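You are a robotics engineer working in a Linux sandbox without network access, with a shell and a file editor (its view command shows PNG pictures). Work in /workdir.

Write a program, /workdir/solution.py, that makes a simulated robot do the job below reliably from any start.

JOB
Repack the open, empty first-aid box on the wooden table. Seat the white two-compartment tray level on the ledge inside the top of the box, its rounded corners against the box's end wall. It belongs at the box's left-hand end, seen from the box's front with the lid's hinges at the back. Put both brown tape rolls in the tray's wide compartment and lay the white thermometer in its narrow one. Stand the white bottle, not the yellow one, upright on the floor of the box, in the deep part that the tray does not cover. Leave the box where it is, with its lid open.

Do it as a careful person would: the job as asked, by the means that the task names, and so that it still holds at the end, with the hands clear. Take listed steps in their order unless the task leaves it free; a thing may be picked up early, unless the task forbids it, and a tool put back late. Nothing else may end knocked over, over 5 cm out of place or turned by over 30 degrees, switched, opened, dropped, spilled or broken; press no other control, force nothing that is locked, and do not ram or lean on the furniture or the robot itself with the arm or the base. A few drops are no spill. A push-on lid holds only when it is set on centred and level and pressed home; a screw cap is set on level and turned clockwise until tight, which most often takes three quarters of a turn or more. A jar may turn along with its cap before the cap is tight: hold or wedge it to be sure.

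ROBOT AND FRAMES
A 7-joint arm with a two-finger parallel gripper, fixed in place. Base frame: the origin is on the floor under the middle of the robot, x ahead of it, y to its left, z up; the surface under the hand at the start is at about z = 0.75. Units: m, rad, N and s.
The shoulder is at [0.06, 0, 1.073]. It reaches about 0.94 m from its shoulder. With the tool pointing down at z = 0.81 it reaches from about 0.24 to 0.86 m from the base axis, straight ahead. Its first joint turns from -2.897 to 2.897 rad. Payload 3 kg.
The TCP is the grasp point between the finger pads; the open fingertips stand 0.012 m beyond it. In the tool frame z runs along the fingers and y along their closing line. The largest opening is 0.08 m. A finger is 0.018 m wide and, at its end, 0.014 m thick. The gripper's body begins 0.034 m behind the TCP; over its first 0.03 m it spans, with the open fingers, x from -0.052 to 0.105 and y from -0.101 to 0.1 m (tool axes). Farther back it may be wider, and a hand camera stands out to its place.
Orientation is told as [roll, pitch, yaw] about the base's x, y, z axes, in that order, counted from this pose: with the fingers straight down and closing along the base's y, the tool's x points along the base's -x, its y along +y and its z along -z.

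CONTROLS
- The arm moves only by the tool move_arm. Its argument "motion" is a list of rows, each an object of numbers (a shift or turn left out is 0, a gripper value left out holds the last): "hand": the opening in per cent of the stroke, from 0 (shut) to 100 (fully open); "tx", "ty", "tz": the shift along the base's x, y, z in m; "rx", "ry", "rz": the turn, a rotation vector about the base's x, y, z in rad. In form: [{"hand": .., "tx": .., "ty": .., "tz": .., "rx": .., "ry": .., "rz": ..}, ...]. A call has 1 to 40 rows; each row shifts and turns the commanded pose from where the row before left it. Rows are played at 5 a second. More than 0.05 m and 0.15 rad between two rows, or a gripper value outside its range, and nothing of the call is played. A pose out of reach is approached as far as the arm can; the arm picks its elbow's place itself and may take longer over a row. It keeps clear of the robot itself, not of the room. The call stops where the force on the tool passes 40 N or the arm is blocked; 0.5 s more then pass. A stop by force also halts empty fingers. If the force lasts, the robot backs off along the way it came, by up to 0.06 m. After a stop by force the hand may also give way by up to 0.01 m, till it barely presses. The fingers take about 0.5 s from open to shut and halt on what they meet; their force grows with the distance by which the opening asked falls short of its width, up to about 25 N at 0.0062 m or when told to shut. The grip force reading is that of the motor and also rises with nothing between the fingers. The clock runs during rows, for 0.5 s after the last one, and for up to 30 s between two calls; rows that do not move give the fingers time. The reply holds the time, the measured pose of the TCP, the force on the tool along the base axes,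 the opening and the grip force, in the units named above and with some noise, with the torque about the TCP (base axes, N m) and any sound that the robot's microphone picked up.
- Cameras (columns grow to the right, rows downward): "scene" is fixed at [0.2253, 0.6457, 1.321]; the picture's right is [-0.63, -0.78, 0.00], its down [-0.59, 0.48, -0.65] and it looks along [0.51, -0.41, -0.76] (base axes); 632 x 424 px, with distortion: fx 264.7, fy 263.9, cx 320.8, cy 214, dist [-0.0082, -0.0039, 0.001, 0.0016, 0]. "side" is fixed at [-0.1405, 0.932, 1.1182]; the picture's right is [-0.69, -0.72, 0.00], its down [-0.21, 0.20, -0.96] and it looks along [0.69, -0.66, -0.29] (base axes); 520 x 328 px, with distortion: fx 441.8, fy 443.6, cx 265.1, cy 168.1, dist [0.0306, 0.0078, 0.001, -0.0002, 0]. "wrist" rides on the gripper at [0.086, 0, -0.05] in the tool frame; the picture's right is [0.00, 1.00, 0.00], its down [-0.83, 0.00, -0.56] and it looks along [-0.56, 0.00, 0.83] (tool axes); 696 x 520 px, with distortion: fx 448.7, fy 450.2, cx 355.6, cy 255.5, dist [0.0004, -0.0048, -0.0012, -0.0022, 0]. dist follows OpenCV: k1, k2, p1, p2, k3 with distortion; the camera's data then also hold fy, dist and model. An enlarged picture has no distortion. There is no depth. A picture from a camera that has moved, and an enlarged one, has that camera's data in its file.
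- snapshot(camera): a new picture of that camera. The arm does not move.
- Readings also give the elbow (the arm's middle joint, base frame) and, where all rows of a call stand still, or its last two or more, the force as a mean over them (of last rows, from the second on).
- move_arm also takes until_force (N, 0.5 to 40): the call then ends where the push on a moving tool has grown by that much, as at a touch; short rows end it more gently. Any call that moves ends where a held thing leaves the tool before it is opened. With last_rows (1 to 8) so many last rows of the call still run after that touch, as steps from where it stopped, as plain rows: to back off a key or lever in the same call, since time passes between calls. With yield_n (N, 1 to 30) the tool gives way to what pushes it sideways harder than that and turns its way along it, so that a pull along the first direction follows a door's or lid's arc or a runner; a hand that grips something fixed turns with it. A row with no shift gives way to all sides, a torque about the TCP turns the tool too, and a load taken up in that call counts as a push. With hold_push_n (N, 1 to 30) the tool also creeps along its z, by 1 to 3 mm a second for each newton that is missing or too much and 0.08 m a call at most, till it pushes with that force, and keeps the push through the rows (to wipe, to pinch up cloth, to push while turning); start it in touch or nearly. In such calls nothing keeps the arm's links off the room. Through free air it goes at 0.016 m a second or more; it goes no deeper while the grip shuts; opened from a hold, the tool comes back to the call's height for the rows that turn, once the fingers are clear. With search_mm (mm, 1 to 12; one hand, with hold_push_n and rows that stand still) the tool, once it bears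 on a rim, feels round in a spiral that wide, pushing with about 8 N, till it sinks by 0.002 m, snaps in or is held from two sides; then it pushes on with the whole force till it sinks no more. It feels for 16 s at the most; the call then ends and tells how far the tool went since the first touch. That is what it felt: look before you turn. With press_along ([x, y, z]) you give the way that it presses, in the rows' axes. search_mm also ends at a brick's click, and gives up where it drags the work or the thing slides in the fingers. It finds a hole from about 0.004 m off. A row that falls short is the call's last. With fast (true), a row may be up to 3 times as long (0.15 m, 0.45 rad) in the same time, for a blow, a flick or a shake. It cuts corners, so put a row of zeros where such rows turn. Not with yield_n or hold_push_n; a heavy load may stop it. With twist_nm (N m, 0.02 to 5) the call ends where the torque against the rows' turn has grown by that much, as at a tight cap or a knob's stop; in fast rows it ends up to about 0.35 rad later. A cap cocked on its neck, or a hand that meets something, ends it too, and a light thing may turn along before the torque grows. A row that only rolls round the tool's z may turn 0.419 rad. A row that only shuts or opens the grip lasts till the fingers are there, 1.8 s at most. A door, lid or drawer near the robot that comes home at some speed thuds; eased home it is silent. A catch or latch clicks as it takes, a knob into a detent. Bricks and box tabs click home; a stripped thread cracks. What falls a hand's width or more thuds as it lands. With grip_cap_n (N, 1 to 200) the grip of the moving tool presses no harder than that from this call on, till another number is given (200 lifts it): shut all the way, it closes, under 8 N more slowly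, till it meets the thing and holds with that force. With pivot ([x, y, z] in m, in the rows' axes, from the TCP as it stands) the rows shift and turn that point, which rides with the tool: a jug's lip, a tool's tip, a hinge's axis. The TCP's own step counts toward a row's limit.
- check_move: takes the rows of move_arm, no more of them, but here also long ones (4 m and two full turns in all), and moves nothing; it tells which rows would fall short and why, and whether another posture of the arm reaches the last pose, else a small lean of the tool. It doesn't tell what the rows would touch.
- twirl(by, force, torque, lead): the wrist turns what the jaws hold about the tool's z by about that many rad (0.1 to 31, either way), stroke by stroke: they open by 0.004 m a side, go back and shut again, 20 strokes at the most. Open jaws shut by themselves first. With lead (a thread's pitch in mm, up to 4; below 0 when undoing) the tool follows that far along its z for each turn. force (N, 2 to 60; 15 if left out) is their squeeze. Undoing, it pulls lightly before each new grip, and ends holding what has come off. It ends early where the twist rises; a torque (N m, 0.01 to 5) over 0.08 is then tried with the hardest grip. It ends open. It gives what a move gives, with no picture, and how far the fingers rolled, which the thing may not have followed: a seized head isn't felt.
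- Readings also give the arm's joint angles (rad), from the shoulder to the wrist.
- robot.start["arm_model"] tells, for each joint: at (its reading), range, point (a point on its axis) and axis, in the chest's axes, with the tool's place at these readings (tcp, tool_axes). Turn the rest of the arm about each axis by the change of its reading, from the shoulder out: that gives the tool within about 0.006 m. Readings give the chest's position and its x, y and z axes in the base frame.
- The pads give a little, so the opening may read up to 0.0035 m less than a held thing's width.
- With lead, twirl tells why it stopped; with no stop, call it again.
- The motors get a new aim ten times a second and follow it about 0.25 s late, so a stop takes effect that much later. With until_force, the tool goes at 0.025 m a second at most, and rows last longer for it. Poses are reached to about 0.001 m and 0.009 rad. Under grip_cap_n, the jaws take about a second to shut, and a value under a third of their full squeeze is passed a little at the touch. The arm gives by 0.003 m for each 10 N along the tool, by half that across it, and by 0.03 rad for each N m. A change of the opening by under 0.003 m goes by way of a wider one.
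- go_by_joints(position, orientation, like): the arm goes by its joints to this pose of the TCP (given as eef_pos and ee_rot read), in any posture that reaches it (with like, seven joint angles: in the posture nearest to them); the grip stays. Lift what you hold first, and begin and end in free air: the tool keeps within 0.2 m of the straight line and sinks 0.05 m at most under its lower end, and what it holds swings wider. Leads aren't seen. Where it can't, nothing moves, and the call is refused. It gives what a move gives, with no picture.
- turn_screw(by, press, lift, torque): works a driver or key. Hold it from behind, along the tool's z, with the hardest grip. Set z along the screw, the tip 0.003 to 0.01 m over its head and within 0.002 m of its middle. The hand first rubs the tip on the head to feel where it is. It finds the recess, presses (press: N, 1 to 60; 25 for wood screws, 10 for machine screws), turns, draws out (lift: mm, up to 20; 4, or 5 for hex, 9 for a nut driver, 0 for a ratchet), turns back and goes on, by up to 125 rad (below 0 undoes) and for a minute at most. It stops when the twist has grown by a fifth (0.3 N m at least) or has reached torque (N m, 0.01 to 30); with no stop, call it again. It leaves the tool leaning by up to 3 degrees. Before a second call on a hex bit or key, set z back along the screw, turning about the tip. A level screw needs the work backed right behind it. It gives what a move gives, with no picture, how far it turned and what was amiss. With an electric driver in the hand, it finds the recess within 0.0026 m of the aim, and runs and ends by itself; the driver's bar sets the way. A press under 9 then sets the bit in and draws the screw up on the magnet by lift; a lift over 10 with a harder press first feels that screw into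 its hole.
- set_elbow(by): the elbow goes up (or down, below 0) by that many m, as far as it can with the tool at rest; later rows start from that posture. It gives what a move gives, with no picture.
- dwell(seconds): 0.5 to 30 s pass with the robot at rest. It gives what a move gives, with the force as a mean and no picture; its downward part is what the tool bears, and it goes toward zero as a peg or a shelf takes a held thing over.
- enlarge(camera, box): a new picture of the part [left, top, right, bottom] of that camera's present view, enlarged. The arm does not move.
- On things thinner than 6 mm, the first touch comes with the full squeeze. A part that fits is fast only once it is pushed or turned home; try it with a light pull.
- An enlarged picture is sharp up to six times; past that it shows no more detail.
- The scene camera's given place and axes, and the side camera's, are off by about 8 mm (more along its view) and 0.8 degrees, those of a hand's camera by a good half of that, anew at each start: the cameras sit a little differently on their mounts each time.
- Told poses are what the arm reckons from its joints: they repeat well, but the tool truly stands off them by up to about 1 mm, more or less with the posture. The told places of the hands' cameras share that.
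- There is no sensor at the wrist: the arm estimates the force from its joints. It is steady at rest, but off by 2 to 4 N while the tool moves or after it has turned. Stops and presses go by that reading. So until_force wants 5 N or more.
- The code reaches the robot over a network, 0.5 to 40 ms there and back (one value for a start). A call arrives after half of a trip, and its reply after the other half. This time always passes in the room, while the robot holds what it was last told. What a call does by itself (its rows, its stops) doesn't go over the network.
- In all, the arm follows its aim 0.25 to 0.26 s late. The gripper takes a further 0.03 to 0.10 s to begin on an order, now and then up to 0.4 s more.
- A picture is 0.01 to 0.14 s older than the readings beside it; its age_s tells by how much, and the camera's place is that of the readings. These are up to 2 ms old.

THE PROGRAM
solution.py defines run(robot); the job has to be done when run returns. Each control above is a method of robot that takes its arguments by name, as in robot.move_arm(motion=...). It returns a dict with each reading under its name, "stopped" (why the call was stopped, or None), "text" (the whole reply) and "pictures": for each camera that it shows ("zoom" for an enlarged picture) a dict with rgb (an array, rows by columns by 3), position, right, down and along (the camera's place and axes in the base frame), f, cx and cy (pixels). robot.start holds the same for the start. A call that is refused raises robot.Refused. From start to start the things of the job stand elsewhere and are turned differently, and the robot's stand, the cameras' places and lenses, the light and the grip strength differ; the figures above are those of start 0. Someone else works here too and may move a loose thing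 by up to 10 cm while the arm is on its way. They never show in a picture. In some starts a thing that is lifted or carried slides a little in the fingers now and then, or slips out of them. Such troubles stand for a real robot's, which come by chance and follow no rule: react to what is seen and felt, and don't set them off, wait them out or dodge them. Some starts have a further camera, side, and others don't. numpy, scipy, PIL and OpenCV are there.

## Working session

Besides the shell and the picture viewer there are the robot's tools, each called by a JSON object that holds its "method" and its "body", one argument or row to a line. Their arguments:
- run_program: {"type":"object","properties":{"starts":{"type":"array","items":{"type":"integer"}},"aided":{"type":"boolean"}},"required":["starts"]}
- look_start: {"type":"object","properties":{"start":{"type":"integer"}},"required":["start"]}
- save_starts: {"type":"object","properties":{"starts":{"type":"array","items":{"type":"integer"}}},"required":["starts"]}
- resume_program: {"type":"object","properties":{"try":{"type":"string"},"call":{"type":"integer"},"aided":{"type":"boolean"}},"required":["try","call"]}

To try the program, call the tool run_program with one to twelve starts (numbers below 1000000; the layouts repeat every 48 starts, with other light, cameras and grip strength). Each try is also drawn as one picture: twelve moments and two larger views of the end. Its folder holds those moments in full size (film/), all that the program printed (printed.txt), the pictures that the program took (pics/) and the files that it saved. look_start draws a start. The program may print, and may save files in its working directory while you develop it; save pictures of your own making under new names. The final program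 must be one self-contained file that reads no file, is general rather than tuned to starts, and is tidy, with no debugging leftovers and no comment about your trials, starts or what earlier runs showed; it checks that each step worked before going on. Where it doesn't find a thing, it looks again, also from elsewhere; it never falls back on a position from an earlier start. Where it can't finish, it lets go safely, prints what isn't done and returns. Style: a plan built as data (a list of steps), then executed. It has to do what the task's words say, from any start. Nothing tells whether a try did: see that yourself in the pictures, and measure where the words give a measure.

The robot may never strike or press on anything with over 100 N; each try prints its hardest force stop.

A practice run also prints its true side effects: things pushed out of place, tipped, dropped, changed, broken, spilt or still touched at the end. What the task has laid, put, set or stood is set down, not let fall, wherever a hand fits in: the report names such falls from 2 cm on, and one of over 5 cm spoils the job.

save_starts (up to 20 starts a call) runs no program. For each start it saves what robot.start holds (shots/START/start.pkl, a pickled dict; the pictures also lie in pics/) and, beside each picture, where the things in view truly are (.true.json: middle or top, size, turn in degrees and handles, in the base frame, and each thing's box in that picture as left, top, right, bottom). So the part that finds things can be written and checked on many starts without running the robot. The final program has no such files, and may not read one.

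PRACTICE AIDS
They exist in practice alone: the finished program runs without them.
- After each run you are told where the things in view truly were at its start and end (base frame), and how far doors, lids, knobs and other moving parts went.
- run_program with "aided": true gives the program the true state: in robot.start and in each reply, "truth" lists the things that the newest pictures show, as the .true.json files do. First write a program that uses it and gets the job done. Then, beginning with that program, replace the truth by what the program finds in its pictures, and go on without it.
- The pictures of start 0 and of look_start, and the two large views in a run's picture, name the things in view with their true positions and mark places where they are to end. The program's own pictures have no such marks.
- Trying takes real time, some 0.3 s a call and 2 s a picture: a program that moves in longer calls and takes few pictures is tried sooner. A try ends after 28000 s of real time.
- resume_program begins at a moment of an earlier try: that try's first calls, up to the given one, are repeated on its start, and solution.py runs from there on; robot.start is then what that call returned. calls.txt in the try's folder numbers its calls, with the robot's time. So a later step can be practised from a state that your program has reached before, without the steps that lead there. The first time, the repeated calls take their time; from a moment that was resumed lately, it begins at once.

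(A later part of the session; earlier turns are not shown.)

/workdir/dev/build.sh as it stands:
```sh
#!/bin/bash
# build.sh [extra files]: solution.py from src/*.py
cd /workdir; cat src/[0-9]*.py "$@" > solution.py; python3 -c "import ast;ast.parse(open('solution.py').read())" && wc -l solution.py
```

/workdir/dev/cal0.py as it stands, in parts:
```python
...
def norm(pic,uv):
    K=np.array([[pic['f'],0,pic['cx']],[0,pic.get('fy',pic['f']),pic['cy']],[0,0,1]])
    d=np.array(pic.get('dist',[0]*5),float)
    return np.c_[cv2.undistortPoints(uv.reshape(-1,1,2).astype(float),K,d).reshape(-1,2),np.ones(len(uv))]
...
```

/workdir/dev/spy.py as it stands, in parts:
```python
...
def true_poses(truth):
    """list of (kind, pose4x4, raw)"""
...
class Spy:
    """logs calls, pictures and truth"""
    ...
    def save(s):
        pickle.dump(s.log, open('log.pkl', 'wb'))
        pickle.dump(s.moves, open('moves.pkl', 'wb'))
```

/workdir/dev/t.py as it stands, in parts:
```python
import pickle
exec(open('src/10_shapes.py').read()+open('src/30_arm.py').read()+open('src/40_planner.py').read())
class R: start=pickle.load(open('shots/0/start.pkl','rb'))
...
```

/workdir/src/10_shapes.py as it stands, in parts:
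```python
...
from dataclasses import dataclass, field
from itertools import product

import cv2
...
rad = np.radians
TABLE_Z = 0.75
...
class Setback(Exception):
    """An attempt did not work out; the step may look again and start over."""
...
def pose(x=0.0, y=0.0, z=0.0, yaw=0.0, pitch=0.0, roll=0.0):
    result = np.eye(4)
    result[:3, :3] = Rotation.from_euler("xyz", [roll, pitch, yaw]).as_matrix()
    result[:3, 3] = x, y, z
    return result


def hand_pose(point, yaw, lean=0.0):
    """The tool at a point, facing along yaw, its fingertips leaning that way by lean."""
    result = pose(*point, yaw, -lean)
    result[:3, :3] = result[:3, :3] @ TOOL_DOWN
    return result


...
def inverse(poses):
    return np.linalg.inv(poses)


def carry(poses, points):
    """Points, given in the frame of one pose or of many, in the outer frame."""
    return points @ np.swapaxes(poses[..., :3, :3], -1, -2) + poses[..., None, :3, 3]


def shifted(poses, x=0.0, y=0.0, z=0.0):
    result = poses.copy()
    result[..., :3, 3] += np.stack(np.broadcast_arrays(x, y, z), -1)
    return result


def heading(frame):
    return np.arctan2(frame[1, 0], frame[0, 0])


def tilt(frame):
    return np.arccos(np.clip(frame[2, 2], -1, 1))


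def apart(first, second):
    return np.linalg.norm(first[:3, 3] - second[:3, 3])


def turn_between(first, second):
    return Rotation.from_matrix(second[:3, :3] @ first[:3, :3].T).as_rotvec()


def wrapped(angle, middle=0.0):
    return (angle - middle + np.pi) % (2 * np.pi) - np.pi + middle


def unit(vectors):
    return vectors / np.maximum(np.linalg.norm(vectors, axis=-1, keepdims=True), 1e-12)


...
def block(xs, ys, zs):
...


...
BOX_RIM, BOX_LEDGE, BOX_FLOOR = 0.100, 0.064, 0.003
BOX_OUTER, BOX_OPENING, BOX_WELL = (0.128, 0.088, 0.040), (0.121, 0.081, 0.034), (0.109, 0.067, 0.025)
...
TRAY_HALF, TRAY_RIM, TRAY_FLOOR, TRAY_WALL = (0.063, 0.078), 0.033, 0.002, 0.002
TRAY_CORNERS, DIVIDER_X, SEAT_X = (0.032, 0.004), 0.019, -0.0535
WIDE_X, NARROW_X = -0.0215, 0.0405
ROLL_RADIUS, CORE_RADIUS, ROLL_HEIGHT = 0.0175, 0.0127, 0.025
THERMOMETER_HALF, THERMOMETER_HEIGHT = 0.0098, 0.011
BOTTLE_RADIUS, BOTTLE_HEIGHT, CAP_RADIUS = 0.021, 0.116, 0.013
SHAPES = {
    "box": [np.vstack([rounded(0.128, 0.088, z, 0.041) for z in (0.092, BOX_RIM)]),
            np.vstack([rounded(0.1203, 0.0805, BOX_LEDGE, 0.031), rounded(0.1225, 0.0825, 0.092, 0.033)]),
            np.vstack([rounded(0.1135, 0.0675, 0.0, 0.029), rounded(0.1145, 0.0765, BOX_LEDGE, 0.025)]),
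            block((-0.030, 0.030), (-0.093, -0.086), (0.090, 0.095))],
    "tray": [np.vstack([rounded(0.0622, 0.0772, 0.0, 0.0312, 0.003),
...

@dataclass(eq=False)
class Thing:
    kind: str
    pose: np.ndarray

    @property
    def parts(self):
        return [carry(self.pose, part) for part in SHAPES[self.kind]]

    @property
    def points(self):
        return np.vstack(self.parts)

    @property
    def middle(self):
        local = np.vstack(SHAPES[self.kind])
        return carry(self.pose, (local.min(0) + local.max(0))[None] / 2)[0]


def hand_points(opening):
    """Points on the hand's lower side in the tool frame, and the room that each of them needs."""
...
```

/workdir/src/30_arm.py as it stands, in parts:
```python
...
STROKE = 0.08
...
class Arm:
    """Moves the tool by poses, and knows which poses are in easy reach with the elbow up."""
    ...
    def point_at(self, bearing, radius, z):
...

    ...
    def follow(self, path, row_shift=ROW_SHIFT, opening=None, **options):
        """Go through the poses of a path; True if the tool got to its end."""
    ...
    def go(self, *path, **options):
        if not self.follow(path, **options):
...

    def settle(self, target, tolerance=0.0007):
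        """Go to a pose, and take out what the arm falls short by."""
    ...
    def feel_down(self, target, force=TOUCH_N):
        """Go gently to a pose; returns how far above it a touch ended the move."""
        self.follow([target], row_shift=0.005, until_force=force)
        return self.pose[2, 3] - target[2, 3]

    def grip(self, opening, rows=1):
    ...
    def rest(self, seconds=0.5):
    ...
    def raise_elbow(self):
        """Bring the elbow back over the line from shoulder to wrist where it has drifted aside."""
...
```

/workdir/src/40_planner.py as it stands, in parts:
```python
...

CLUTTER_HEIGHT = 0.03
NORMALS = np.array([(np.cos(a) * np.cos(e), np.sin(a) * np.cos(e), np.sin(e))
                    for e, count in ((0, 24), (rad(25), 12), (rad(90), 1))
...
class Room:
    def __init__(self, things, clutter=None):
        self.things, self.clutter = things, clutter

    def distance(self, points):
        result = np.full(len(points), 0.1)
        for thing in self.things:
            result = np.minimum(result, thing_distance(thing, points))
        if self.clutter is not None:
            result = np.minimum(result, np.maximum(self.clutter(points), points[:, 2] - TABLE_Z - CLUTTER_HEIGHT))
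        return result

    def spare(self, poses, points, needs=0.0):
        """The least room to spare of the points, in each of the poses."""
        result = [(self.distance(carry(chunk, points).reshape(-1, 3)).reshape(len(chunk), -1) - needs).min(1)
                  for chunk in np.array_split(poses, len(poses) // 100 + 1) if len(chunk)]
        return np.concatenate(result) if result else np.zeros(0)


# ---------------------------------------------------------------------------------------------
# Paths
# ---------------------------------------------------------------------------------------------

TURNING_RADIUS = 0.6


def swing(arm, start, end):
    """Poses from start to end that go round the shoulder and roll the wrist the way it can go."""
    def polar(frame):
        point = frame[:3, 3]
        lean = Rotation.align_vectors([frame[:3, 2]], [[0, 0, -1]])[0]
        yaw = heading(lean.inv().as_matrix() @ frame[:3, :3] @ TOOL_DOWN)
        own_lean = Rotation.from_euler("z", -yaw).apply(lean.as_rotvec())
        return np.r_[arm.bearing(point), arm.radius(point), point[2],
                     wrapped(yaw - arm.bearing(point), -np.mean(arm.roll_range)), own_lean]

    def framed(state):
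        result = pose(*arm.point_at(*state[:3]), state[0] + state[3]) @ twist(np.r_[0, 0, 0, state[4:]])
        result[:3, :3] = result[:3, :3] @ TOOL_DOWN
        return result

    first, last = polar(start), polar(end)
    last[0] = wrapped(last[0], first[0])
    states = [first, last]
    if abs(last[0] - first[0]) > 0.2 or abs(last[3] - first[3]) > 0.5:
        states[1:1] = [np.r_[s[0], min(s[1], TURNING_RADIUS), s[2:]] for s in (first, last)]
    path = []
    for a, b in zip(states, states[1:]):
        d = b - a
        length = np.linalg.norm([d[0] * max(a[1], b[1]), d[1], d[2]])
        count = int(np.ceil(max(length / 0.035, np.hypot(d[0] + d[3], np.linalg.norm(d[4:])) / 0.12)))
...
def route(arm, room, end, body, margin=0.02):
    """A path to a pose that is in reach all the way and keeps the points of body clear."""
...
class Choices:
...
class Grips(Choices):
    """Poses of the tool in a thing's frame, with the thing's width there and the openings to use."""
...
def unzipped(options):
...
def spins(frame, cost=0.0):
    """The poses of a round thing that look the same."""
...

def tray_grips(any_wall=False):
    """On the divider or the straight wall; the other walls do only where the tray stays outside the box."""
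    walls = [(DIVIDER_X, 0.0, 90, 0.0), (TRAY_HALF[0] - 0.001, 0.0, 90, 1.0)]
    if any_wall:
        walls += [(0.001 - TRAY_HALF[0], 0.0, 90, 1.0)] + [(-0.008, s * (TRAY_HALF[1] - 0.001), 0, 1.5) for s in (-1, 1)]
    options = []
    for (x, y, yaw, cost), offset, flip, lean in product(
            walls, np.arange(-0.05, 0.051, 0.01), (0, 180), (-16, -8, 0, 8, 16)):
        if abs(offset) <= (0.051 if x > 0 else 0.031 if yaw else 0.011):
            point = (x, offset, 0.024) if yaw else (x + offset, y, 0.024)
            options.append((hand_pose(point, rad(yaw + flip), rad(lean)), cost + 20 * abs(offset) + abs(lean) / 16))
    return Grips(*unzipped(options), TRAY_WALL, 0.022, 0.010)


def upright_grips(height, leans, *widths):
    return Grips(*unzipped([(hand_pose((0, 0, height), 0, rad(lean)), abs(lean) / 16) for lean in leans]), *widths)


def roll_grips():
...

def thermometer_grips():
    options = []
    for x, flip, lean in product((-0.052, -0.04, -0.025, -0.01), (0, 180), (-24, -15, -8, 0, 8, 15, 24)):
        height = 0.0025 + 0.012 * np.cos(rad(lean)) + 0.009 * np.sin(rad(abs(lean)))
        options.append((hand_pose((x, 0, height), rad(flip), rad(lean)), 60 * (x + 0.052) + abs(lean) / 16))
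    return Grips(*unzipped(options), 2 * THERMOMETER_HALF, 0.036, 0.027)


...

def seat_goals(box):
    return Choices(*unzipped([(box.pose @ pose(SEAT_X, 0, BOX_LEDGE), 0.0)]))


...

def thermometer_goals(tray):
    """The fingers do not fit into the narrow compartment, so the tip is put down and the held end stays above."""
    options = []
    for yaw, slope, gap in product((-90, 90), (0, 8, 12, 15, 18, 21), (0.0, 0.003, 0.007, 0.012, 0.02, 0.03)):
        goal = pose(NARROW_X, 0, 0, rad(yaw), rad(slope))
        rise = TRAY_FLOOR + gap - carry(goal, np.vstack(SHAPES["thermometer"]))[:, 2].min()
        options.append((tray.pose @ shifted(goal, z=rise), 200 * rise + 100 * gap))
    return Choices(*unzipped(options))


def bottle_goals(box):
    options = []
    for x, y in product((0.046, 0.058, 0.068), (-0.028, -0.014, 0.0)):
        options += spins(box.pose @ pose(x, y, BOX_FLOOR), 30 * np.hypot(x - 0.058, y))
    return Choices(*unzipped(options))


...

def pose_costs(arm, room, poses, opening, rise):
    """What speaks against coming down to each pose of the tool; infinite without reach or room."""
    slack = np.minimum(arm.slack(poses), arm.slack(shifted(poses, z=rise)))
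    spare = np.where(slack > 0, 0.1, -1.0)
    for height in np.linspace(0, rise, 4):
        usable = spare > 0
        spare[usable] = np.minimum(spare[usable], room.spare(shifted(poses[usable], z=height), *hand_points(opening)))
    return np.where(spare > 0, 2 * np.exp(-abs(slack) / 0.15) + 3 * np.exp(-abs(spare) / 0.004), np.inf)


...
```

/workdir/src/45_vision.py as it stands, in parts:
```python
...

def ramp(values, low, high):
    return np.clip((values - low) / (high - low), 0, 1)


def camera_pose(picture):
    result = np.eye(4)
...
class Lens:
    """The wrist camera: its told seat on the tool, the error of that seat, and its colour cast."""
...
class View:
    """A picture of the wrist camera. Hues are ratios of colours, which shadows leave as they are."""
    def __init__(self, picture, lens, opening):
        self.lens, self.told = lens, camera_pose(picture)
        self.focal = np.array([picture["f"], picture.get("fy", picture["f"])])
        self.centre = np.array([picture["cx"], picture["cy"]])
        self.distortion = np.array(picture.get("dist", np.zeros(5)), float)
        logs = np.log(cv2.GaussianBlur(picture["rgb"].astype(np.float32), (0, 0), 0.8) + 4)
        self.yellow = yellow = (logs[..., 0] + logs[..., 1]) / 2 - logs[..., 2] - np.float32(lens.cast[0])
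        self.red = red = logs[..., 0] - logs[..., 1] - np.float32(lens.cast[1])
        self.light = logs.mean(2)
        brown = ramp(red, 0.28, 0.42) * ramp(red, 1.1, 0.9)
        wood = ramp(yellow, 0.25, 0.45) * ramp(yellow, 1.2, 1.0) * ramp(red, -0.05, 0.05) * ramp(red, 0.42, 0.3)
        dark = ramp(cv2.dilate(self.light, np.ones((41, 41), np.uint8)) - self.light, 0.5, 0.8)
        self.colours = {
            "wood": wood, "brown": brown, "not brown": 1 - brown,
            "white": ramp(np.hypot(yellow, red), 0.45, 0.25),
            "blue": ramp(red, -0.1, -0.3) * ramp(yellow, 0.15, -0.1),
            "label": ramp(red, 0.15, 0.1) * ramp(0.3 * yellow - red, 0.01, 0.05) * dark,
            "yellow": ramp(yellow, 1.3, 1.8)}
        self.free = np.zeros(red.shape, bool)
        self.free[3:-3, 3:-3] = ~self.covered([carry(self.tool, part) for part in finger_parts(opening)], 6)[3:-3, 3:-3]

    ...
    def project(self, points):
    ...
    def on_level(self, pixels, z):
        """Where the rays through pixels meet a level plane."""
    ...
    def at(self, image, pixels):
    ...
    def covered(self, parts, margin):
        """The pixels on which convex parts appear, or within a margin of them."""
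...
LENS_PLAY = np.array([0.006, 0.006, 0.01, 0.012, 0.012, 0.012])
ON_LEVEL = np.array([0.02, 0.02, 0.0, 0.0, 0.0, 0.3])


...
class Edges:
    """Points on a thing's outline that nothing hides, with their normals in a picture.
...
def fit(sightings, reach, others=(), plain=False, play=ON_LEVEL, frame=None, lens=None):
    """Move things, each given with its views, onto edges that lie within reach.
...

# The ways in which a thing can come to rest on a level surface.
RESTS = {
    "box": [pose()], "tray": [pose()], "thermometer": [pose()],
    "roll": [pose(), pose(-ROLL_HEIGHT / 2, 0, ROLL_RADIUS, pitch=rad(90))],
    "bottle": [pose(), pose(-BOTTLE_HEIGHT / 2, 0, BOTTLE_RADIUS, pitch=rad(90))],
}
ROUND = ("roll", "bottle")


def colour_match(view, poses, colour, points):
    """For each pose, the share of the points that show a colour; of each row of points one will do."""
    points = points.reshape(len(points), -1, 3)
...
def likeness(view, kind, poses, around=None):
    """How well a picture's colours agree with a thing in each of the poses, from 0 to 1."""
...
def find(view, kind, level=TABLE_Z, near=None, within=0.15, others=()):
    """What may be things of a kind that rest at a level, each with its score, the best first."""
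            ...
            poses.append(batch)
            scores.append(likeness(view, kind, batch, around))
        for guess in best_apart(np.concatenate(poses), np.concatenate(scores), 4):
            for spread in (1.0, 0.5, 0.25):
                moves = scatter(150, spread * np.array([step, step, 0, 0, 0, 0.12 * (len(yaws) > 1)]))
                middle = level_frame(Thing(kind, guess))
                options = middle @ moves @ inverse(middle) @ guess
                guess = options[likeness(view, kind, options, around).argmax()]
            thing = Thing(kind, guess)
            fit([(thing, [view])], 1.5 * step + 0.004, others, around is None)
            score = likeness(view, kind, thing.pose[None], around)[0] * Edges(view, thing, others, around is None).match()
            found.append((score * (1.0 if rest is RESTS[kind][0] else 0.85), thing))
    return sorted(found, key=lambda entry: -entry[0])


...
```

```bash
cd /workdir && python3 - <<'PYEOF'
def edit(path):
    global s,cur
    cur=path; s=open(path).read()
def rep(a,b):
    global s
    assert s.count(a)==1,(cur,a,s.count(a))
    s=s.replace(a,b); open(cur,'w').write(s)

edit('src/10_shapes.py')
rep("from itertools import product\n","from functools import partial\nfrom itertools import product\nfrom typing import Callable\n")
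rep('''    kind: str
    pose: np.ndarray

''','''    """A thing, with the views that have shown it in its pose; without any, the pose is only a guess."""
    kind: str
    pose: np.ndarray
    views: list = field(default_factory=list)

    @property
    def upright(self):
        return tilt(self.pose) < rad(20)

''')
rep('''@dataclass(eq=False)
class Thing:''','''# The ways in which a thing can come to rest on a level surface.
RESTS = {
    "box": [pose()], "tray": [pose()], "thermometer": [pose()],
    "roll": [pose(), pose(-ROLL_HEIGHT / 2, 0, ROLL_RADIUS, pitch=rad(90))],
    "bottle": [pose(), pose(-BOTTLE_HEIGHT / 2, 0, BOTTLE_RADIUS, pitch=rad(90))],
}
ROUND = ("roll", "bottle")


@dataclass(eq=False)
class Thing:''')

edit('src/45_vision.py')
rep('''# The ways in which a thing can come to rest on a level surface.
RESTS = {
    "box": [pose()], "tray": [pose()], "thermometer": [pose()],
    "roll": [pose(), pose(-ROLL_HEIGHT / 2, 0, ROLL_RADIUS, pitch=rad(90))],
    "bottle": [pose(), pose(-BOTTLE_HEIGHT / 2, 0, BOTTLE_RADIUS, pitch=rad(90))],
}
ROUND = ("roll", "bottle")

''','')
rep('''"label": ramp(red, 0.15, 0.1) * ramp(0.3 * yellow - red, 0.01, 0.05) * dark,''','''"label": cv2.dilate(ramp(red, 0.15, 0.1) * ramp(0.3 * yellow - red, 0.02, 0.06) * dark, np.ones((3, 3))),''')
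rep("            thing = Thing(kind, guess)\n","            thing = Thing(kind, guess, [view])\n")
rep('''ON_LEVEL = np.array([0.02, 0.02, 0.0, 0.0, 0.0, 0.3])
''','''ON_LEVEL = np.array([0.02, 0.02, 0.0, 0.0, 0.0, 0.3])
''')

edit('src/30_arm.py')
rep('''        """Go gently to a pose; returns how far above it a touch ended the move."""
        self.follow([target], row_shift=0.005, until_force=force)
        return self.pose[2, 3] - target[2, 3]
''','''        """Go gently down to a pose; returns how far above it the tool met something, twice if early."""
        left = np.inf
        for _ in range(3):
            self.follow([target], row_shift=0.005, until_force=force)
            before, left = left, self.pose[2, 3] - target[2, 3]
            if left < 0.005 or before - left < 0.0015:
                break
            self.follow([shifted(self.pose, z=0.003)])
        return left
''')

edit('src/40_planner.py')
rep('''    def __init__(self, things, clutter=None):
        self.things, self.clutter = things, clutter
''','''    def __init__(self, things, table=None):
        self.things, self.table = things, table
''')
rep('''        if self.clutter is not None:
            result = np.minimum(result, np.maximum(self.clutter(points), points[:, 2] - TABLE_Z - CLUTTER_HEIGHT))
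''','')
rep('''        return np.concatenate(result) if result else np.zeros(0)
''','''        return np.concatenate(result) if result else np.zeros(0)

    def crowding(self, poses, points):
        """How near, from 0 to 1, the points come to the clutter on the table, in each of the poses."""
        points = carry(poses, points)
        spare = np.maximum(self.table.to_clutter(points), points[..., 2] - TABLE_Z - CLUTTER_HEIGHT)
        return ramp(spare.min(1), 0.012, 0.0)


class Table:
    """A map of where the table top has shown bare, and where only something unknown has shown."""

    def __init__(self):
        ticks = np.arange(-MAP_HALF, MAP_HALF, MAP_CELL)
        self.cells = block(ticks, ticks, (TABLE_Z,)).reshape(len(ticks), len(ticks), 3)
        self.seen, self.bare = (np.zeros(self.cells.shape[:2], bool) for _ in range(2))

    def add(self, view, things):
        pixels = view.project(self.cells)
        wood = view.at(view.free & (view.colours["wood"] > 0.5), pixels)
        hidden = view.covered([part for thing in things for part in thing.parts], 5)
        self.seen |= view.at(view.free & ~hidden, pixels)
        self.bare |= wood

    def _distance(self, clear, points):
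        cells = np.clip((points[..., :2] + MAP_HALF) / MAP_CELL + 0.5, 0, len(clear) - 1).astype(int)
        return MAP_CELL * cv2.distanceTransform(clear.astype(np.uint8), cv2.DIST_L2, 5)[cells[..., 0], cells[..., 1]]

    def to_clutter(self, points):
        return self._distance(self.bare | ~self.seen, points)

    def bare_round(self, points):
        return self._distance(self.bare, points)
''')
rep("CLUTTER_HEIGHT = 0.03\n","CLUTTER_HEIGHT, MAP_HALF, MAP_CELL = 0.03, 1.1, 0.004\n")
i=s.index('def upright_grips'); j=s.index('def thermometer_grips')
s=s[:i]+'''def roll_grips(upright):
    """Across the roll, whether it stands or lies on its side."""
    height, level = (0.023, 0) if upright else (ROLL_HEIGHT / 2, 90)
    options = [(hand_pose((0, 0, height), 0, rad(side * level + lean)), abs(lean) / 16)
               for side, lean in product((1,) if upright else (1, -1), range(-24, 25, 8))]
    return Grips(*unzipped(options), 2 * ROLL_RADIUS, 0.054, 0.040)


def bottle_grips(upright):
    """On the cap, with the fingertips just clear of the shoulder; a fallen bottle takes a slanting grip."""
    leans = range(-30, 31, 6) if upright else [side * lean for side in (-1, 1) for lean in range(36, 91, 6)]
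    options = [(hand_pose((0, 0, 0.093 + tip_depth(lean)), 0, rad(lean)), abs(lean) / 16) for lean in leans]
    return Grips(*unzipped(options), 2 * CAP_RADIUS, 0.05, 0.046)


'''+s[j:]
rep('''        height = 0.0025 + 0.012 * np.cos(rad(lean)) + 0.009 * np.sin(rad(abs(lean)))
        options.append((hand_pose((x, 0, height), rad(flip), rad(lean)), 60 * (x + 0.052) + abs(lean) / 16))
    return Grips(*unzipped(options), 2 * THERMOMETER_HALF, 0.036, 0.027)
''','''        grip = hand_pose((x, 0, 0.0025 + tip_depth(lean)), rad(flip), rad(lean))
        options.append((grip, 60 * (x + 0.052) + abs(lean) / 16))
    return Grips(*unzipped(options), 2 * THERMOMETER_HALF, 0.036, 0.027)


def grips_on(thing, parking=False):
    if thing.kind == "tray":
        return tray_grips(any_wall=parking)
    if thing.kind == "thermometer":
        return thermometer_grips()
    return {"roll": roll_grips, "bottle": bottle_grips}[thing.kind](thing.upright)
''')
rep('''def tray_grips(any_wall=False):''','''def tip_depth(lean):
    """How far below the TCP the fingertips reach when they lean by so many degrees."""
    return 0.012 * np.cos(rad(lean)) + 0.009 * np.sin(rad(abs(lean)))


def tray_grips(any_wall):''')
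i=s.index('def seat_goals'); j=s.index('def thermometer_goals')
s=s[:i]+'''def resting(thing):
    """How a thing is set down: as it lies now if it is a roll, else the right way up."""
    return RESTS[thing.kind][thing.kind == "roll" and not thing.upright]


def seat_goals(things, _):
    return Choices(*unzipped([(things["box"].pose @ pose(SEAT_X, 0, BOX_LEDGE), 0.0)]))


def roll_goals(things, roll):
    """Places along the middle of the wide compartment; the first roll leaves room in front for the second."""
    tray = things["tray"]
    others = [thing for thing in things.values() if thing.kind == "roll" and thing is not roll and thing.views
              and np.linalg.norm(thing.middle[:2] - tray.middle[:2]) < 0.09]
    options = []
    for y in np.arange(-0.048, 0.0481, 0.006):
        goal = tray.pose @ pose(WIDE_X, y, TRAY_FLOOR)
        gap = min((np.linalg.norm(goal[:2, 3] - other.middle[:2]) for other in others), default=1) - 2 * ROLL_RADIUS
        if gap > 0.002 + 0.004 * sum(not thing.upright for thing in others + [roll]):
            options += spins(goal, 2 * np.exp(-gap / 0.005) + 10 * abs(y) if others else 120 * abs(y - 0.018))
    poses, costs = unzipped(options)
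    return Choices(poses @ resting(roll), costs)


'''+s[j:]
rep("def thermometer_goals(tray):","def thermometer_goals(things, _):")
rep("options.append((tray.pose @ shifted(goal, z=rise)","options.append((things[\"tray\"].pose @ shifted(goal, z=rise)")
rep("def bottle_goals(box):","def bottle_goals(things, _):")
rep('''spins(box.pose @ pose(x, y, BOX_FLOOR), 30 * np.hypot(x - 0.058, y))
    return Choices(*unzipped(options))
''','''spins(things["box"].pose @ pose(x, y, BOX_FLOOR), 30 * np.hypot(x - 0.058, y))
    return Choices(*unzipped(options))


def parking_goals(arm, room, thing):
    """Bare places on the table, near the thing and away from all others."""
    radius = np.linalg.norm(np.vstack(SHAPES[thing.kind])[:, :2], axis=1).max()
    spots = room.table.cells[::6, ::6].reshape(-1, 3)
    spots = spots[(abs(arm.radius(spots) - 0.52) < 0.18) & (room.table.bare_round(spots) > radius + 0.01)]
    others = np.vstack([other.points[::3, :2] for other in room.things])
    gaps = np.linalg.norm(spots[:, None, :2] - others, axis=2).min(1) - radius
    costs = 8 * np.linalg.norm(spots[:, :2] - thing.middle[:2], axis=1) + 60 * np.maximum(0.11 - gaps, 0)
    options = []
    for k in np.argsort(costs)[:24:4]:
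        options += spins(pose(*spots[k]), costs[k])[::2] if gaps[k] > 0.02 else []
    poses, costs = unzipped(options)
    return Choices(poses @ resting(thing), costs)
''')
i=s.index('def pose_costs')
s=s[:i]+'''# How high above the grip the hand comes in at a thing's start, and at its goal.
RISES = {"tray": (0.13, 0.07), "roll": (0.1, 0.07), "thermometer": (0.1, 0.07), "bottle": (0.08, 0.125)}


@dataclass
class Move:
    """A thing's poses before and after, and the grip that takes it from one to the other."""
    start: np.ndarray
    goal: np.ndarray
    grip: np.ndarray
    grips: Grips


def pose_costs(arm, room, poses, opening, rise):
    """What speaks against coming down to each pose of the tool; infinite without reach or room."""
    points, needs = hand_points(opening)
    slack = np.minimum(arm.slack(poses), arm.slack(shifted(poses, z=rise)))
    lowest = (poses[:, 2, :3] @ points.T + poses[:, 2, 3:] - needs).min(1)
    spare = np.where((slack > 0) & (lowest > TABLE_Z), 0.1, -1.0)
    for height in np.linspace(0, rise, 4):
        usable = spare > 0
        spare[usable] = np.minimum(spare[usable], room.spare(shifted(poses[usable], z=height), points, needs))
    costs = np.where(spare > 0, 2 * np.exp(-abs(slack) / 0.15) + 3 * np.exp(-abs(spare) / 0.004), np.inf)
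    costs[spare > 0] += 6 * room.crowding(poses[spare > 0], points)
    return costs


def best_ends(arm, room, ends, grips, opening, rise, turn_cost=0.0):
    """For each grip, the best of a thing's poses at one end of its way, and what that costs."""
    poses = (ends.poses[None] @ grips[:, None]).reshape(-1, 4, 4)
    turns = np.linalg.norm(poses[:, :3, :3] - arm.aim[:3, :3], axis=(1, 2))
    costs = (pose_costs(arm, room, poses, opening, rise) + turn_cost * turns).reshape(len(grips), -1) + ends.costs
    return ends.poses[costs.argmin(1)], costs.min(1)


def best_move(arm, room, thing, grips, goals, turn_cost=0.2):
    """The easiest way to take a thing to one of its goals with one grip, or None."""
    rise, rise_at_goal = RISES[thing.kind]
    same = spins(thing.pose)[::1 if thing.upright else 12] if thing.kind in ROUND else [(thing.pose, 0.0)]
    starts, costs = best_ends(arm, room, Choices(*unzipped(same)), grips.poses, grips.opening, rise, turn_cost)
    usable = np.flatnonzero(np.isfinite(costs))
    if not len(usable) or not len(goals.poses):
        return None
    ends, more = best_ends(arm, room, goals, grips.poses[usable], grips.release, rise_at_goal)
    costs = (costs + grips.costs)[usable] + more
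    best = costs.argmin()
    return Move(starts[usable[best]], ends[best], grips.poses[usable[best]], grips) if np.isfinite(costs[best]) else None
'''
open(cur,'w').write(s)

# ramp is needed by the planner too
edit('src/45_vision.py')
rep('''def ramp(values, low, high):
    return np.clip((values - low) / (high - low), 0, 1)


''','')
edit('src/10_shapes.py')
rep('''def unit(vectors):''','''def ramp(values, low, high):
    return np.clip((values - low) / (high - low), 0, 1)


def unit(vectors):''')
PYEOF
cat > src/50_scene.py <<'PYEOF'


# ---------------------------------------------------------------------------------------------
# The scene: what is known of the things, and the looking that it takes
# ---------------------------------------------------------------------------------------------

ABOVE_LID = TABLE_Z + 0.31
SURVEY_STEP, SURVEY_LIMIT = rad(35), 2.75
SURVEYS = [(0.31, 1.13, rad(-4)), (0.40, 1.12, rad(10)), (0.33, 1.09, rad(-16))]
LIKELY, FAIR, SURE = 0.25, 0.45, 0.68
KINDS = {"box": "box", "tray": "tray", "first roll": "roll", "second roll": "roll",
         "thermometer": "thermometer", "bottle": "bottle"}


def over(holder, point, margin=0.0):
    """Whether a point lies over the box or the tray."""
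    half = BOX_OUTER[:2] if holder.kind == "box" else TRAY_HALF
    return bool(np.all(abs(carry(inverse(holder.pose), point[None])[0, :2]) < np.add(half, margin)))


class Scene:
    def __init__(self, robot):
        self.arm = Arm(robot)
        self.lens = Lens(robot.start["pictures"]["wrist"], self.arm.pose, self.arm.width)
        self.things, self.table = {}, Table()
        self.overview, self.surveys, self.calibrated = [], 0, False

    def knows(self, name):
        return name in self.things and bool(self.things[name].views)

    def room(self, *without):
        return Room([thing for thing in self.things.values() if thing not in without], self.table)

    def in_box(self, thing):
        return thing.kind != "box" and "box" in self.things and over(self.things["box"], thing.middle)

    def holders(self, thing):
        return [self.things[name] for name in ("box", "tray") if self.in_box(thing) and self.knows(name)]

    def snap(self):
        self.arm.rest()
        picture = self.arm.robot.snapshot(camera="wrist")["pictures"]["wrist"]
        return View(picture, self.lens, self.arm.width)

    def travel(self, end):
        self.arm.go(*route(self.arm, self.room(), end, hand_points(STROKE)[0]), opening=STROKE)
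        self.arm.raise_elbow()

    def look(self, point, distance, yaw=None, lean=0.0):
        """A view of a point, as nearly from the wanted side as reach, room and the line of sight allow."""
        arm, options = self.arm, []
        yaw = arm.bearing(point) if yaw is None else yaw
        for turn, more_lean, farther in product(range(-165, 181, 15), (0, -10, 10, 20, 30), np.arange(0, 0.17, 0.04)):
            tool = hand_pose((0, 0, 0), yaw + rad(turn), lean + rad(more_lean))
            tool[:3, 3] = point - carry(tool @ self.lens.seat, (distance + farther) * np.array([[0, -0.1, 1]]))[0]
            options.append((tool, abs(turn) / 30 + abs(more_lean) / 15 + farther / 0.05))
        poses, costs = unzipped(options)
        usable = (arm.slack(poses) > 0.03) & (self.knows("box") | (poses[:, 2, 3] > ABOVE_LID))
        usable[usable] = self.room().spare(poses[usable], hand_points(STROKE)[0]) > 0.03
        if not usable.any():
            raise Setback("no place to look from")
        poses, costs = poses[usable], costs[usable]
        sight = point + np.linspace(0.25, 0.9, 14)[:, None, None] * ((poses @ self.lens.seat)[:, :3, 3] - point)
        blocked = self.room().distance(sight.reshape(-1, 3)).reshape(14, -1).min(0) < 0.012
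        self.travel(poses[np.argmin(costs + 3 * blocked)])
        return self.snap()

    def survey(self):
        """Sweep over the table to both its ends, each time from other places."""
        arm = self.arm
        radius, z, lean = SURVEYS[self.surveys % len(SURVEYS)]
        self.surveys += 1
        self.overview = []
        middle = arm.bearing(self.things["box"].middle if "box" in self.things else arm.pose[:3, 3])
        for side, first in ((1, 0), (-1, 1)):
            for bearing in middle + side * SURVEY_STEP * np.arange(first, 6):
                if abs(bearing) > SURVEY_LIMIT:
                    break
                self.travel(hand_pose(arm.point_at(bearing, radius, z), bearing, lean))
                self.overview.append(self.snap())
                if np.array_split(self.overview[-1].colours["wood"], 4, 1)[::side][-1].mean() < 0.06:
                    break

    def plausible(self, name, thing, level=TABLE_Z):
        """Whether a find is neither another known thing nor in a place where nothing can rest at its level."""
        if thing.kind != "box" and self.in_box(thing) != (level > TABLE_Z):
            return False
        return all(np.linalg.norm(other.middle - thing.middle) > 0.028 for key, other in self.things.items()
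                   if key != name and other.views and other.kind not in ("box", "tray"))

    def candidates(self, name):
        """What the overview shows that may be a thing, the likeliest first."""
        found = sorted((entry for view in self.overview for entry in find(view, KINDS[name])), key=lambda e: -e[0])
        kept = []
        for score, thing in found:
            if score > LIKELY and self.plausible(name, thing) and all(
                    np.linalg.norm(thing.middle - other.middle) > 0.03 for _, other in kept):
                kept.append((score, thing))
        return kept[:3]

    def match(self, thing, view):
        return Edges(view, thing, self.holders(thing), self.in_box(thing)).match()

    def refit(self, thing, view, reach):
        """A copy of a thing, moved onto the edges in a view."""
        copy = Thing(thing.kind, thing.pose, [view])
        fit([(copy, [view])], reach, self.holders(thing), self.in_box(thing))
        return copy

    def levels(self, name, point):
        """The heights at which a thing may have come to rest near a point."""
        if name == "box" or not self.knows("box") or not over(self.things["box"], point, 0.12):
            return [TABLE_Z]
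        if name == "tray":
            return [TABLE_Z]
        tray = [BOX_LEDGE + TRAY_FLOOR, BOX_LEDGE + TRAY_RIM] if self.in_box(self.things["tray"]) else []
        return TABLE_Z + np.array([0.0, BOX_FLOOR] + tray)

    def sight(self, name, view, guess, within=0.15):
        """Take a thing's pose from a view, at a guess or else near it; False if it does not show there."""
        best = self.refit(guess, view, 0.006)
        score = self.match(best, view) * (likeness(view, best.kind, best.pose[None])[0] > 0.1)
        if score < SURE:
            for level in self.levels(name, guess.middle):
                holders = [self.things[key] for key in ("box", "tray") if level > TABLE_Z and self.knows(key)]
                for likely, thing in find(view, guess.kind, level, guess.middle, within, holders):
                    match = self.match(thing, view) - 0.05
                    if likely > LIKELY and match > score and self.plausible(name, thing, level):
                        best, score = thing, match
        if score < FAIR:
            return False
        if apart(best.pose, guess.pose) < 0.004 and np.linalg.norm(turn_between(best.pose, guess.pose)) < 0.05:
            best.views = guess.views[-7:] + [view]
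            fit([(best, best.views)], 0.002, self.holders(best), self.in_box(best))
        known = self.things.setdefault(name, best)
        known.pose, known.views = best.pose, best.views
        return True

    def search(self, name):
        """Find a thing: round its last place, in the overview, and then in a new one."""
        lost = self.things.get(name)
        if lost is not None:
            for turn in (0, 100):
                view = self.look(lost.middle, 0.32, self.arm.bearing(lost.middle) + rad(turn))
                if self.sight(name, view, lost, 0.3):
                    return
        if lost is not None or not self.candidates(name):
            self.survey()
        for score, thing in self.candidates(name):
            if score > SURE and name != "box":
                self.things[name] = thing
                return
            if self.sight(name, self.look(thing.middle, 0.3), thing, 0.05):
                return
        self.overview = []
        raise Setback(f"the {name} does not show")

    def calibrate(self, tray, looks, reach):
        """Fit the camera's seat and the tray to more views of it, from all sides; True if they all agree."""
        views = [self.look(tray.middle, distance, self.arm.bearing(tray.middle) + rad(turn)) for turn, distance in looks]
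        turned = Thing("tray", tray.pose @ pose(yaw=np.pi))
        fit([(tray, tray.views + views)], reach, lens=self.lens)
        fit([(turned, views)], reach)
        own, other = ([Edges(view, thing).match() for view in views] for thing in (tray, turned))
        tray.views += views
        if sum(other) > sum(own):
            tray.pose = turned.pose
            fit([(tray, tray.views)], reach, lens=self.lens)
        return min(Edges(view, tray).match() for view in views) > 0.8

    def look_into_box(self):
        """Bring the box, and all that is thought to be in it, up to date."""
        box = self.things["box"]
        view = self.look(carry(box.pose, np.array([[0, -0.01, 0.09]]))[0], 0.26, heading(box.pose) + np.pi / 2, rad(-10))
        for name in KINDS:
            thing = self.things.get(name)
            if thing is box or thing is not None and self.in_box(thing):
                if not self.sight(name, view, thing):
                    thing.views = []

    def map_table(self, views):
        for view in views:
            self.table.add(view, self.things.values())
PYEOF
cat > src/60_handling.py <<'PYEOF'


# ---------------------------------------------------------------------------------------------
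# Taking things up and setting them down
# ---------------------------------------------------------------------------------------------

NEAR, OVERTRAVEL, SLIDE_LIMIT = 0.045, 0.002, 0.015
OFF_WALL, PAST_WALL = 0.004, 0.0015


def holds(arm, grips):
    return max(grips.width - 0.004, 0.0008) < arm.width < grips.width + 0.003


def check_unmoved(scene, thing, least):
    """Stop if the thing no longer shows where the fingers are going."""
    view = scene.snap()
    seen = scene.refit(thing, view, 0.005)
    if len(Edges(view, thing).points) > 50 and (scene.match(seen, view) < least or apart(seen.pose, thing.pose) > 0.007):
        raise Setback(f"the {thing.kind} has moved")


def approach(scene, name, plan):
    """Come over a thing and see it from there; returns the move to make and how well the thing showed."""
    arm, thing = scene.arm, scene.things[name]
    move = plan(0.2)
    for _ in range(4):
        if move is None:
            break
        scene.travel(shifted(move.start @ move.grip, z=RISES[thing.kind][0]))
        view = scene.snap()
        if not scene.sight(name, view, thing):
            break
        scene.map_table([view])
        move = plan(2.0)
        hover = None if move is None else shifted(move.start @ move.grip, z=RISES[thing.kind][0])
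        if move and apart(hover, arm.aim) < 0.015 and np.linalg.norm(turn_between(hover, arm.aim)) < 0.2:
            return move, scene.match(thing, view)
    raise Setback(f"the {name} is not where it was")


def take(scene, thing, move, match):
    arm, grip = scene.arm, move.start @ move.grip
    arm.settle(shifted(grip, z=NEAR))
    check_unmoved(scene, thing, 0.6 * match)
    arm.grip(move.grips.opening)
    if arm.feel_down(grip) > 0.003:
        raise Setback(f"the fingers met something at the {thing.kind}")
    check_unmoved(scene, thing, 0.5 * match)
    arm.grip(0.0, rows=2)
    if not holds(arm, move.grips):
        raise Setback(f"the fingers missed the {thing.kind}")
    arm.go(shifted(grip, z=RISES[thing.kind][0]), row_shift=0.02)


def set_down(scene, thing, move, goal):
    """Carry the held thing to a pose and lower it till it rests; the tray then slides to the box's end wall."""
    arm, end = scene.arm, goal @ move.grip
    seating = thing.kind == "tray" and scene.in_box(Thing("tray", goal))
    aside = goal[:2, 0] * seating
    body = np.vstack([hand_points(arm.width)[0], carry(inverse(move.grip), np.vstack(SHAPES[thing.kind]))])
    arm.go(*route(arm, scene.room(thing), shifted(end, *OFF_WALL * aside, RISES[thing.kind][1]), body))
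    arm.raise_elbow()
    arm.settle(shifted(end, *OFF_WALL * aside, NEAR))
    if not holds(arm, move.grips):
        raise Setback(f"the {thing.kind} slipped out")
    left = arm.feel_down(shifted(end, *OFF_WALL * aside, -OVERTRAVEL))
    if left > SLIDE_LIMIT:
        arm.follow([shifted(arm.pose, z=NEAR)])
        raise Setback(f"the {thing.kind} met something on its way down")
    if seating:
        arm.go(shifted(end, *OFF_WALL * aside, left), shifted(end, *-PAST_WALL * aside, left), row_shift=0.003)
        arm.feel_down(shifted(end, *-PAST_WALL * aside, -OVERTRAVEL))
    thing.pose = goal


def let_go(scene, thing, move):
    """Open the fingers no wider than there is room for, and rise clear."""
    arm = scene.arm
    arm.grip(max(move.grips.release, min(arm.width + 0.006, STROKE)), rows=3)
    arm.follow([shifted(arm.aim, z=np.clip(ABOVE_LID - arm.aim[2, 3], 0, RISES[thing.kind][1]))], row_shift=0.02)


def transfer(scene, name, plan):
    """Take a thing to a goal. If that fails with the thing in hand, it is put back."""
    arm, thing = scene.arm, scene.things[name]
    move = None
    try:
        move, match = approach(scene, name, plan)
        take(scene, thing, move, match)
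        set_down(scene, thing, move, move.goal)
    except Setback:
        if move is not None and arm.opening == 0:
            put_back(scene, thing, move)
        raise
    finally:
        thing.views = []
        if move is not None:
            let_go(scene, thing, move)


def put_back(scene, thing, move):
    arm = scene.arm
    try:
        if holds(arm, move.grips):
            set_down(scene, thing, move, move.start)
            return
    except Setback:
        if holds(arm, move.grips):
            arm.feel_down(shifted(arm.pose, z=(move.start @ move.grip)[2, 3] - arm.pose[2, 3]))
    thing.pose = shifted(move.start, *(arm.pose - move.start @ move.grip)[:2, 3])


def planner(scene, name, goals=None, without=()):
    """Plans a thing's move from where it then is, to its goals or else to a bare place on the table."""
    def plan(turn_cost):
        thing = scene.things[name]
        room = scene.room(thing, *without)
        ends = parking_goals(scene.arm, room, thing) if goals is None else goals(scene.things, thing)
        return best_move(scene.arm, room, thing, grips_on(thing, goals is None), ends, turn_cost)
    return plan


def make_room(scene, name, goals):
    """Where no grip leads to the goal, park what is in the way, or the thing itself for another grip."""
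    thing = scene.things[name]
    loose = [key for key in KINDS if key not in ("box", name) and scene.knows(key) and not scene.in_box(scene.things[key])]
    near = [key for key in loose if np.linalg.norm(scene.things[key].middle - thing.middle) < 0.2]
    in_way = [key for key in near if planner(scene, name, goals, [scene.things[key]])(0.2)]
    for key in in_way + [name] + near:
        if planner(scene, key)(0.2):
            transfer(scene, key, planner(scene, key))
            scene.search(key)
            return
    raise Setback(f"no grip on the {name}")
PYEOF
cat > src/70_plan.py <<'PYEOF'


# ---------------------------------------------------------------------------------------------
# Steps
# ---------------------------------------------------------------------------------------------

def find_tray(scene):
    """The tray also serves to calibrate the camera, at first from high up."""
    scene.survey()
    for _, tray in scene.candidates("tray"):
        tray.views = [view for view in scene.overview if len(Edges(view, tray).points) > 40]
        if scene.calibrate(tray, [(-90, 0.4), (90, 0.4)], 0.018):
            scene.things["tray"] = tray
            scene.overview += tray.views[-2:]
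            return
        scene.lens.error = np.eye(4)
    raise Setback("the tray does not show")


def calibrate_closely(scene):
    if not scene.knows("tray"):
        scene.search("tray")
    tray = scene.things["tray"]
    if not scene.calibrate(tray, [(175, 0.26), (85, 0.26), (0, 0.22)], 0.008):
        tray.views = []
        raise Setback("the views of the tray disagree")
    scene.calibrated = True
    scene.overview += tray.views[-3:]


def measure_box(scene):
    box = scene.things["box"]
    for view in box.views:
        fit([(box, [view])], 0.008)
    scene.look_into_box()


def take_stock(scene):
    """Find the small things, note the yellow bottle as an obstacle, and map the rest of the table."""
    for name in KINDS:
        try:
            if not scene.knows(name):
                scene.search(name)
        except Setback as why:
            print(f"Setback: {why}.")
    view = max(scene.overview, key=lambda view: (view.colours["yellow"] * view.free).sum(), default=None)
    if view is not None and (view.colours["yellow"] * view.free).sum() > 200:
        pixel = np.median(np.argwhere(view.colours["yellow"] * view.free > 0.5), 0)[None, ::-1]
        scene.things["yellow bottle"] = Thing("yellow bottle", pose(*view.on_level(pixel, TABLE_Z + 0.04)[0, :2], TABLE_Z))
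    scene.map_table(scene.overview)


def pack(name, goals, scene):
    """One go at getting a thing to its place; each starts from what has been seen last."""
    missing = [key for key in ("box", "tray", name) if not scene.knows(key)]
    if missing:
        scene.search(missing[0])
    elif planner(scene, name, goals)(0.2) is None:
        make_room(scene, name, goals)
    else:
        transfer(scene, name, planner(scene, name, goals))
        scene.look_into_box()


def withdraw(scene):
    arm = scene.arm
    bearing = arm.bearing(arm.pose[:3, 3])
    scene.travel(hand_pose(arm.point_at(bearing, 0.42, ABOVE_LID + 0.03), bearing))


# ---------------------------------------------------------------------------------------------
# Checks
# ---------------------------------------------------------------------------------------------

def seen_in(scene, name, holder):
    """A thing as last seen, in the frame of the box or the tray; None if either is unknown."""
    if scene.knows(name) and scene.knows(holder):
        return Thing(KINDS[name], inverse(scene.things[holder].pose) @ scene.things[name].pose)
    return None


def tray_seated(scene):
    tray = seen_in(scene, "tray", "box")
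    return tray is not None and (apart(tray.pose, pose(SEAT_X, 0, BOX_LEDGE)) < 0.006 and tilt(tray.pose) < rad(3)
                                 and abs(heading(tray.pose)) < rad(4))


def in_compartment(name, left, right, scene):
    thing = seen_in(scene, name, "tray")
    return thing is not None and bool(left < thing.middle[0] < right and abs(thing.middle[1]) < TRAY_HALF[1]
                                      and 0 < thing.middle[2] < TRAY_RIM - 0.01)


def bottle_stands(scene):
    bottle = seen_in(scene, "bottle", "box")
    return bottle is not None and bool(bottle.upright and SEAT_X + TRAY_HALF[0] < bottle.middle[0] < BOX_WELL[0]
                                       and abs(bottle.middle[1]) < BOX_WELL[1] and bottle.pose[2, 3] < 0.01)


def hand_clear(scene):
    return scene.arm.pose[2, 3] > ABOVE_LID and scene.arm.radius(scene.arm.pose[:3, 3]) < 0.45


# ---------------------------------------------------------------------------------------------
# The plan
# ---------------------------------------------------------------------------------------------

@dataclass
class Step:
    """An action is repeated till its check holds; a vital step that stays undone ends the job."""
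    text: str
    action: Callable
    check: Callable
    vital: bool = False
    goes: int = 3


def packing(text, name, goals, check, vital=False):
    return Step(text, partial(pack, name, goals), check, vital, goes=12)


PREPARATION = [
    Step("find the tray", find_tray, lambda scene: "tray" in scene.things, vital=True),
    Step("find the box", lambda scene: scene.search("box"), lambda scene: scene.knows("box"), vital=True),
    Step("calibrate the camera", calibrate_closely, lambda scene: scene.calibrated, vital=True),
    Step("measure the box", measure_box, lambda scene: len(scene.things["box"].views) > 1),
    Step("take stock of the table", take_stock, lambda scene: scene.table.bare.any()),
]
PACKING = [
    packing("seat the tray at the box's left end", "tray", seat_goals, tray_seated, vital=True),
    packing("put the first roll in the wide compartment", "first roll", roll_goals,
            partial(in_compartment, "first roll", -TRAY_HALF[0], DIVIDER_X)),
    packing("put the second roll in the wide compartment", "second roll", roll_goals,
            partial(in_compartment, "second roll", -TRAY_HALF[0], DIVIDER_X)),
    packing("lay the thermometer in the narrow compartment", "thermometer", thermometer_goals,
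            partial(in_compartment, "thermometer", DIVIDER_X, TRAY_HALF[0])),
    packing("stand the white bottle in the deep part of the box", "bottle", bottle_goals, bottle_stands),
]
LEAVING = Step("take the hand clear", withdraw, hand_clear)


def execute(scene, step):
    for _ in range(step.goes):
        if step.check(scene):
            break
        try:
            step.action(scene)
        except (Setback, scene.arm.robot.Refused) as why:
            print(f"Setback: {why}.")
    return step.check(scene)


def run(robot):
    scene = Scene(robot)
    for step in PREPARATION + PACKING + PACKING:
        if not execute(scene, step) and step.vital:
            break
    execute(scene, LEAVING)
    undone = [step.text for step in PACKING + [LEAVING] if not step.check(scene)]
    print("Not done: " + "; ".join(undone) + "." if undone else "The box is packed.")
PYEOF
cat > dev/trace.py <<'PYEOF'


import sys, time, traceback, functools, pickle
sys.path.append('/workdir/dev')
from spy import Spy, true_poses
_run = run
np.set_printoptions(suppress=True, precision=1, linewidth=200)
SPY = None; DEPTH = [0]


def _err(thing):
    tr = [(T, r) for k, T, r in true_poses(SPY.truth) if k == thing.kind]
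    if not tr: return 'no truth'
    T, r = min(tr, key=lambda e: apart(e[0], thing.pose))
    if thing.kind == 'box': d = (inverse(T) @ thing.pose)[:3, 3]
    else: d = T[:3, :3].T @ (thing.middle - r['centre'])
    return f"err {d * 1000}" + ('' if thing.kind in ROUND else f" yaw {np.degrees(wrapped(heading(thing.pose) - heading(T))):.1f}") + f" tilt {np.degrees(tilt(thing.pose)):.0f}/{r.get('tilt')}"


def _say(t): print(f"{SPY.calls:4d} {SPY.read['t']:5.0f}s p{len(SPY.log):<3d}" + ' ' * DEPTH[0] + t)


def _wrap(owner, name, after=None, tag=False):
    f = getattr(owner, name) if isinstance(owner, type) else globals()[name]

    def g(*a, **k):
        label = name + ' ' + ' '.join(x if isinstance(x, str) else x.kind for x in a if isinstance(x, (str, Thing)))
        if tag: SPY.tag = label; _say(label)
        DEPTH[0] += 1
        try: r = f(*a, **k)
        finally: DEPTH[0] -= 1
        if after: _say(label + ': ' + after(r, *a))
        return r
    setattr(owner, name, g) if isinstance(owner, type) else globals().__setitem__(name, g)


for n in ('approach', 'take', 'set_down', 'let_go', 'put_back', 'make_room'): _wrap(None, n, tag=True)
for n in ('survey', 'search', 'look_into_box'): _wrap(Scene, n, tag=True)
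_wrap(Scene, 'sight', lambda r, s, name, view, *a: f"{r} " + (f"match {s.match(s.things[name], view):.2f} n {len(s.things[name].views)} {_err(s.things[name])}" if r else ''))
_wrap(Scene, 'calibrate', lambda r, s, tray, *a: f"{r} {_err(tray)} lens {s.lens.error[:3, 3] * 1000} {[round(float(Edges(v, tray).match()), 2) for v in tray.views]}", tag=True)
_wrap(Scene, 'candidates', lambda r, s, name: str([(round(float(a), 2), (t.middle[:2] * 100).round().astype(int).tolist()) for a, t in r]))
_wrap(Arm, 'feel_down', lambda r, a, *x: f"left {r * 1000:.1f} w {a.width * 1000:.1f}")
_wrap(None, 'best_move', lambda m, *a: 'None' if m is None else f"grip {m.grip[:3, 3] * 1000} z {m.grip[:3, 2]} goal {m.goal[:3, 3] * 100}")
_unm = check_unmoved


def check_unmoved(scene, thing, least):
    snap = scene.snap
    def spy():
        view = snap(); seen = scene.refit(thing, view, .005)
        _say(f"  unmoved? match {scene.match(seen, view):.2f}/{least:.2f} shift {apart(seen.pose, thing.pose) * 1000:.1f} n {len(Edges(view, thing).points)} {_err(thing)}")
        return view
    scene.snap = spy
    try: _unm(scene, thing, least)
    finally: del scene.snap


def run(robot):
    global SPY
    SPY = robot = Spy(robot)
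    out = sys.stdout; sys.stdout = open('notes.txt', 'w', buffering=1)
    try: _run(robot)
    except Exception: traceback.print_exc(file=sys.stdout)
    print('cpu', time.process_time())
    robot.save(); sys.stdout.close(); sys.stdout = out
    print(''.join(l for l in open('notes.txt') if l.startswith(('Setback', 'Not done', 'The box', 'Traceback')))[-600:])
PYEOF
dev/build.sh dev/trace.py && python3 -m pyflakes solution.py 2>&1 | head
```

```text
1594 solution.py
python3.13: No module named pyflakes
```

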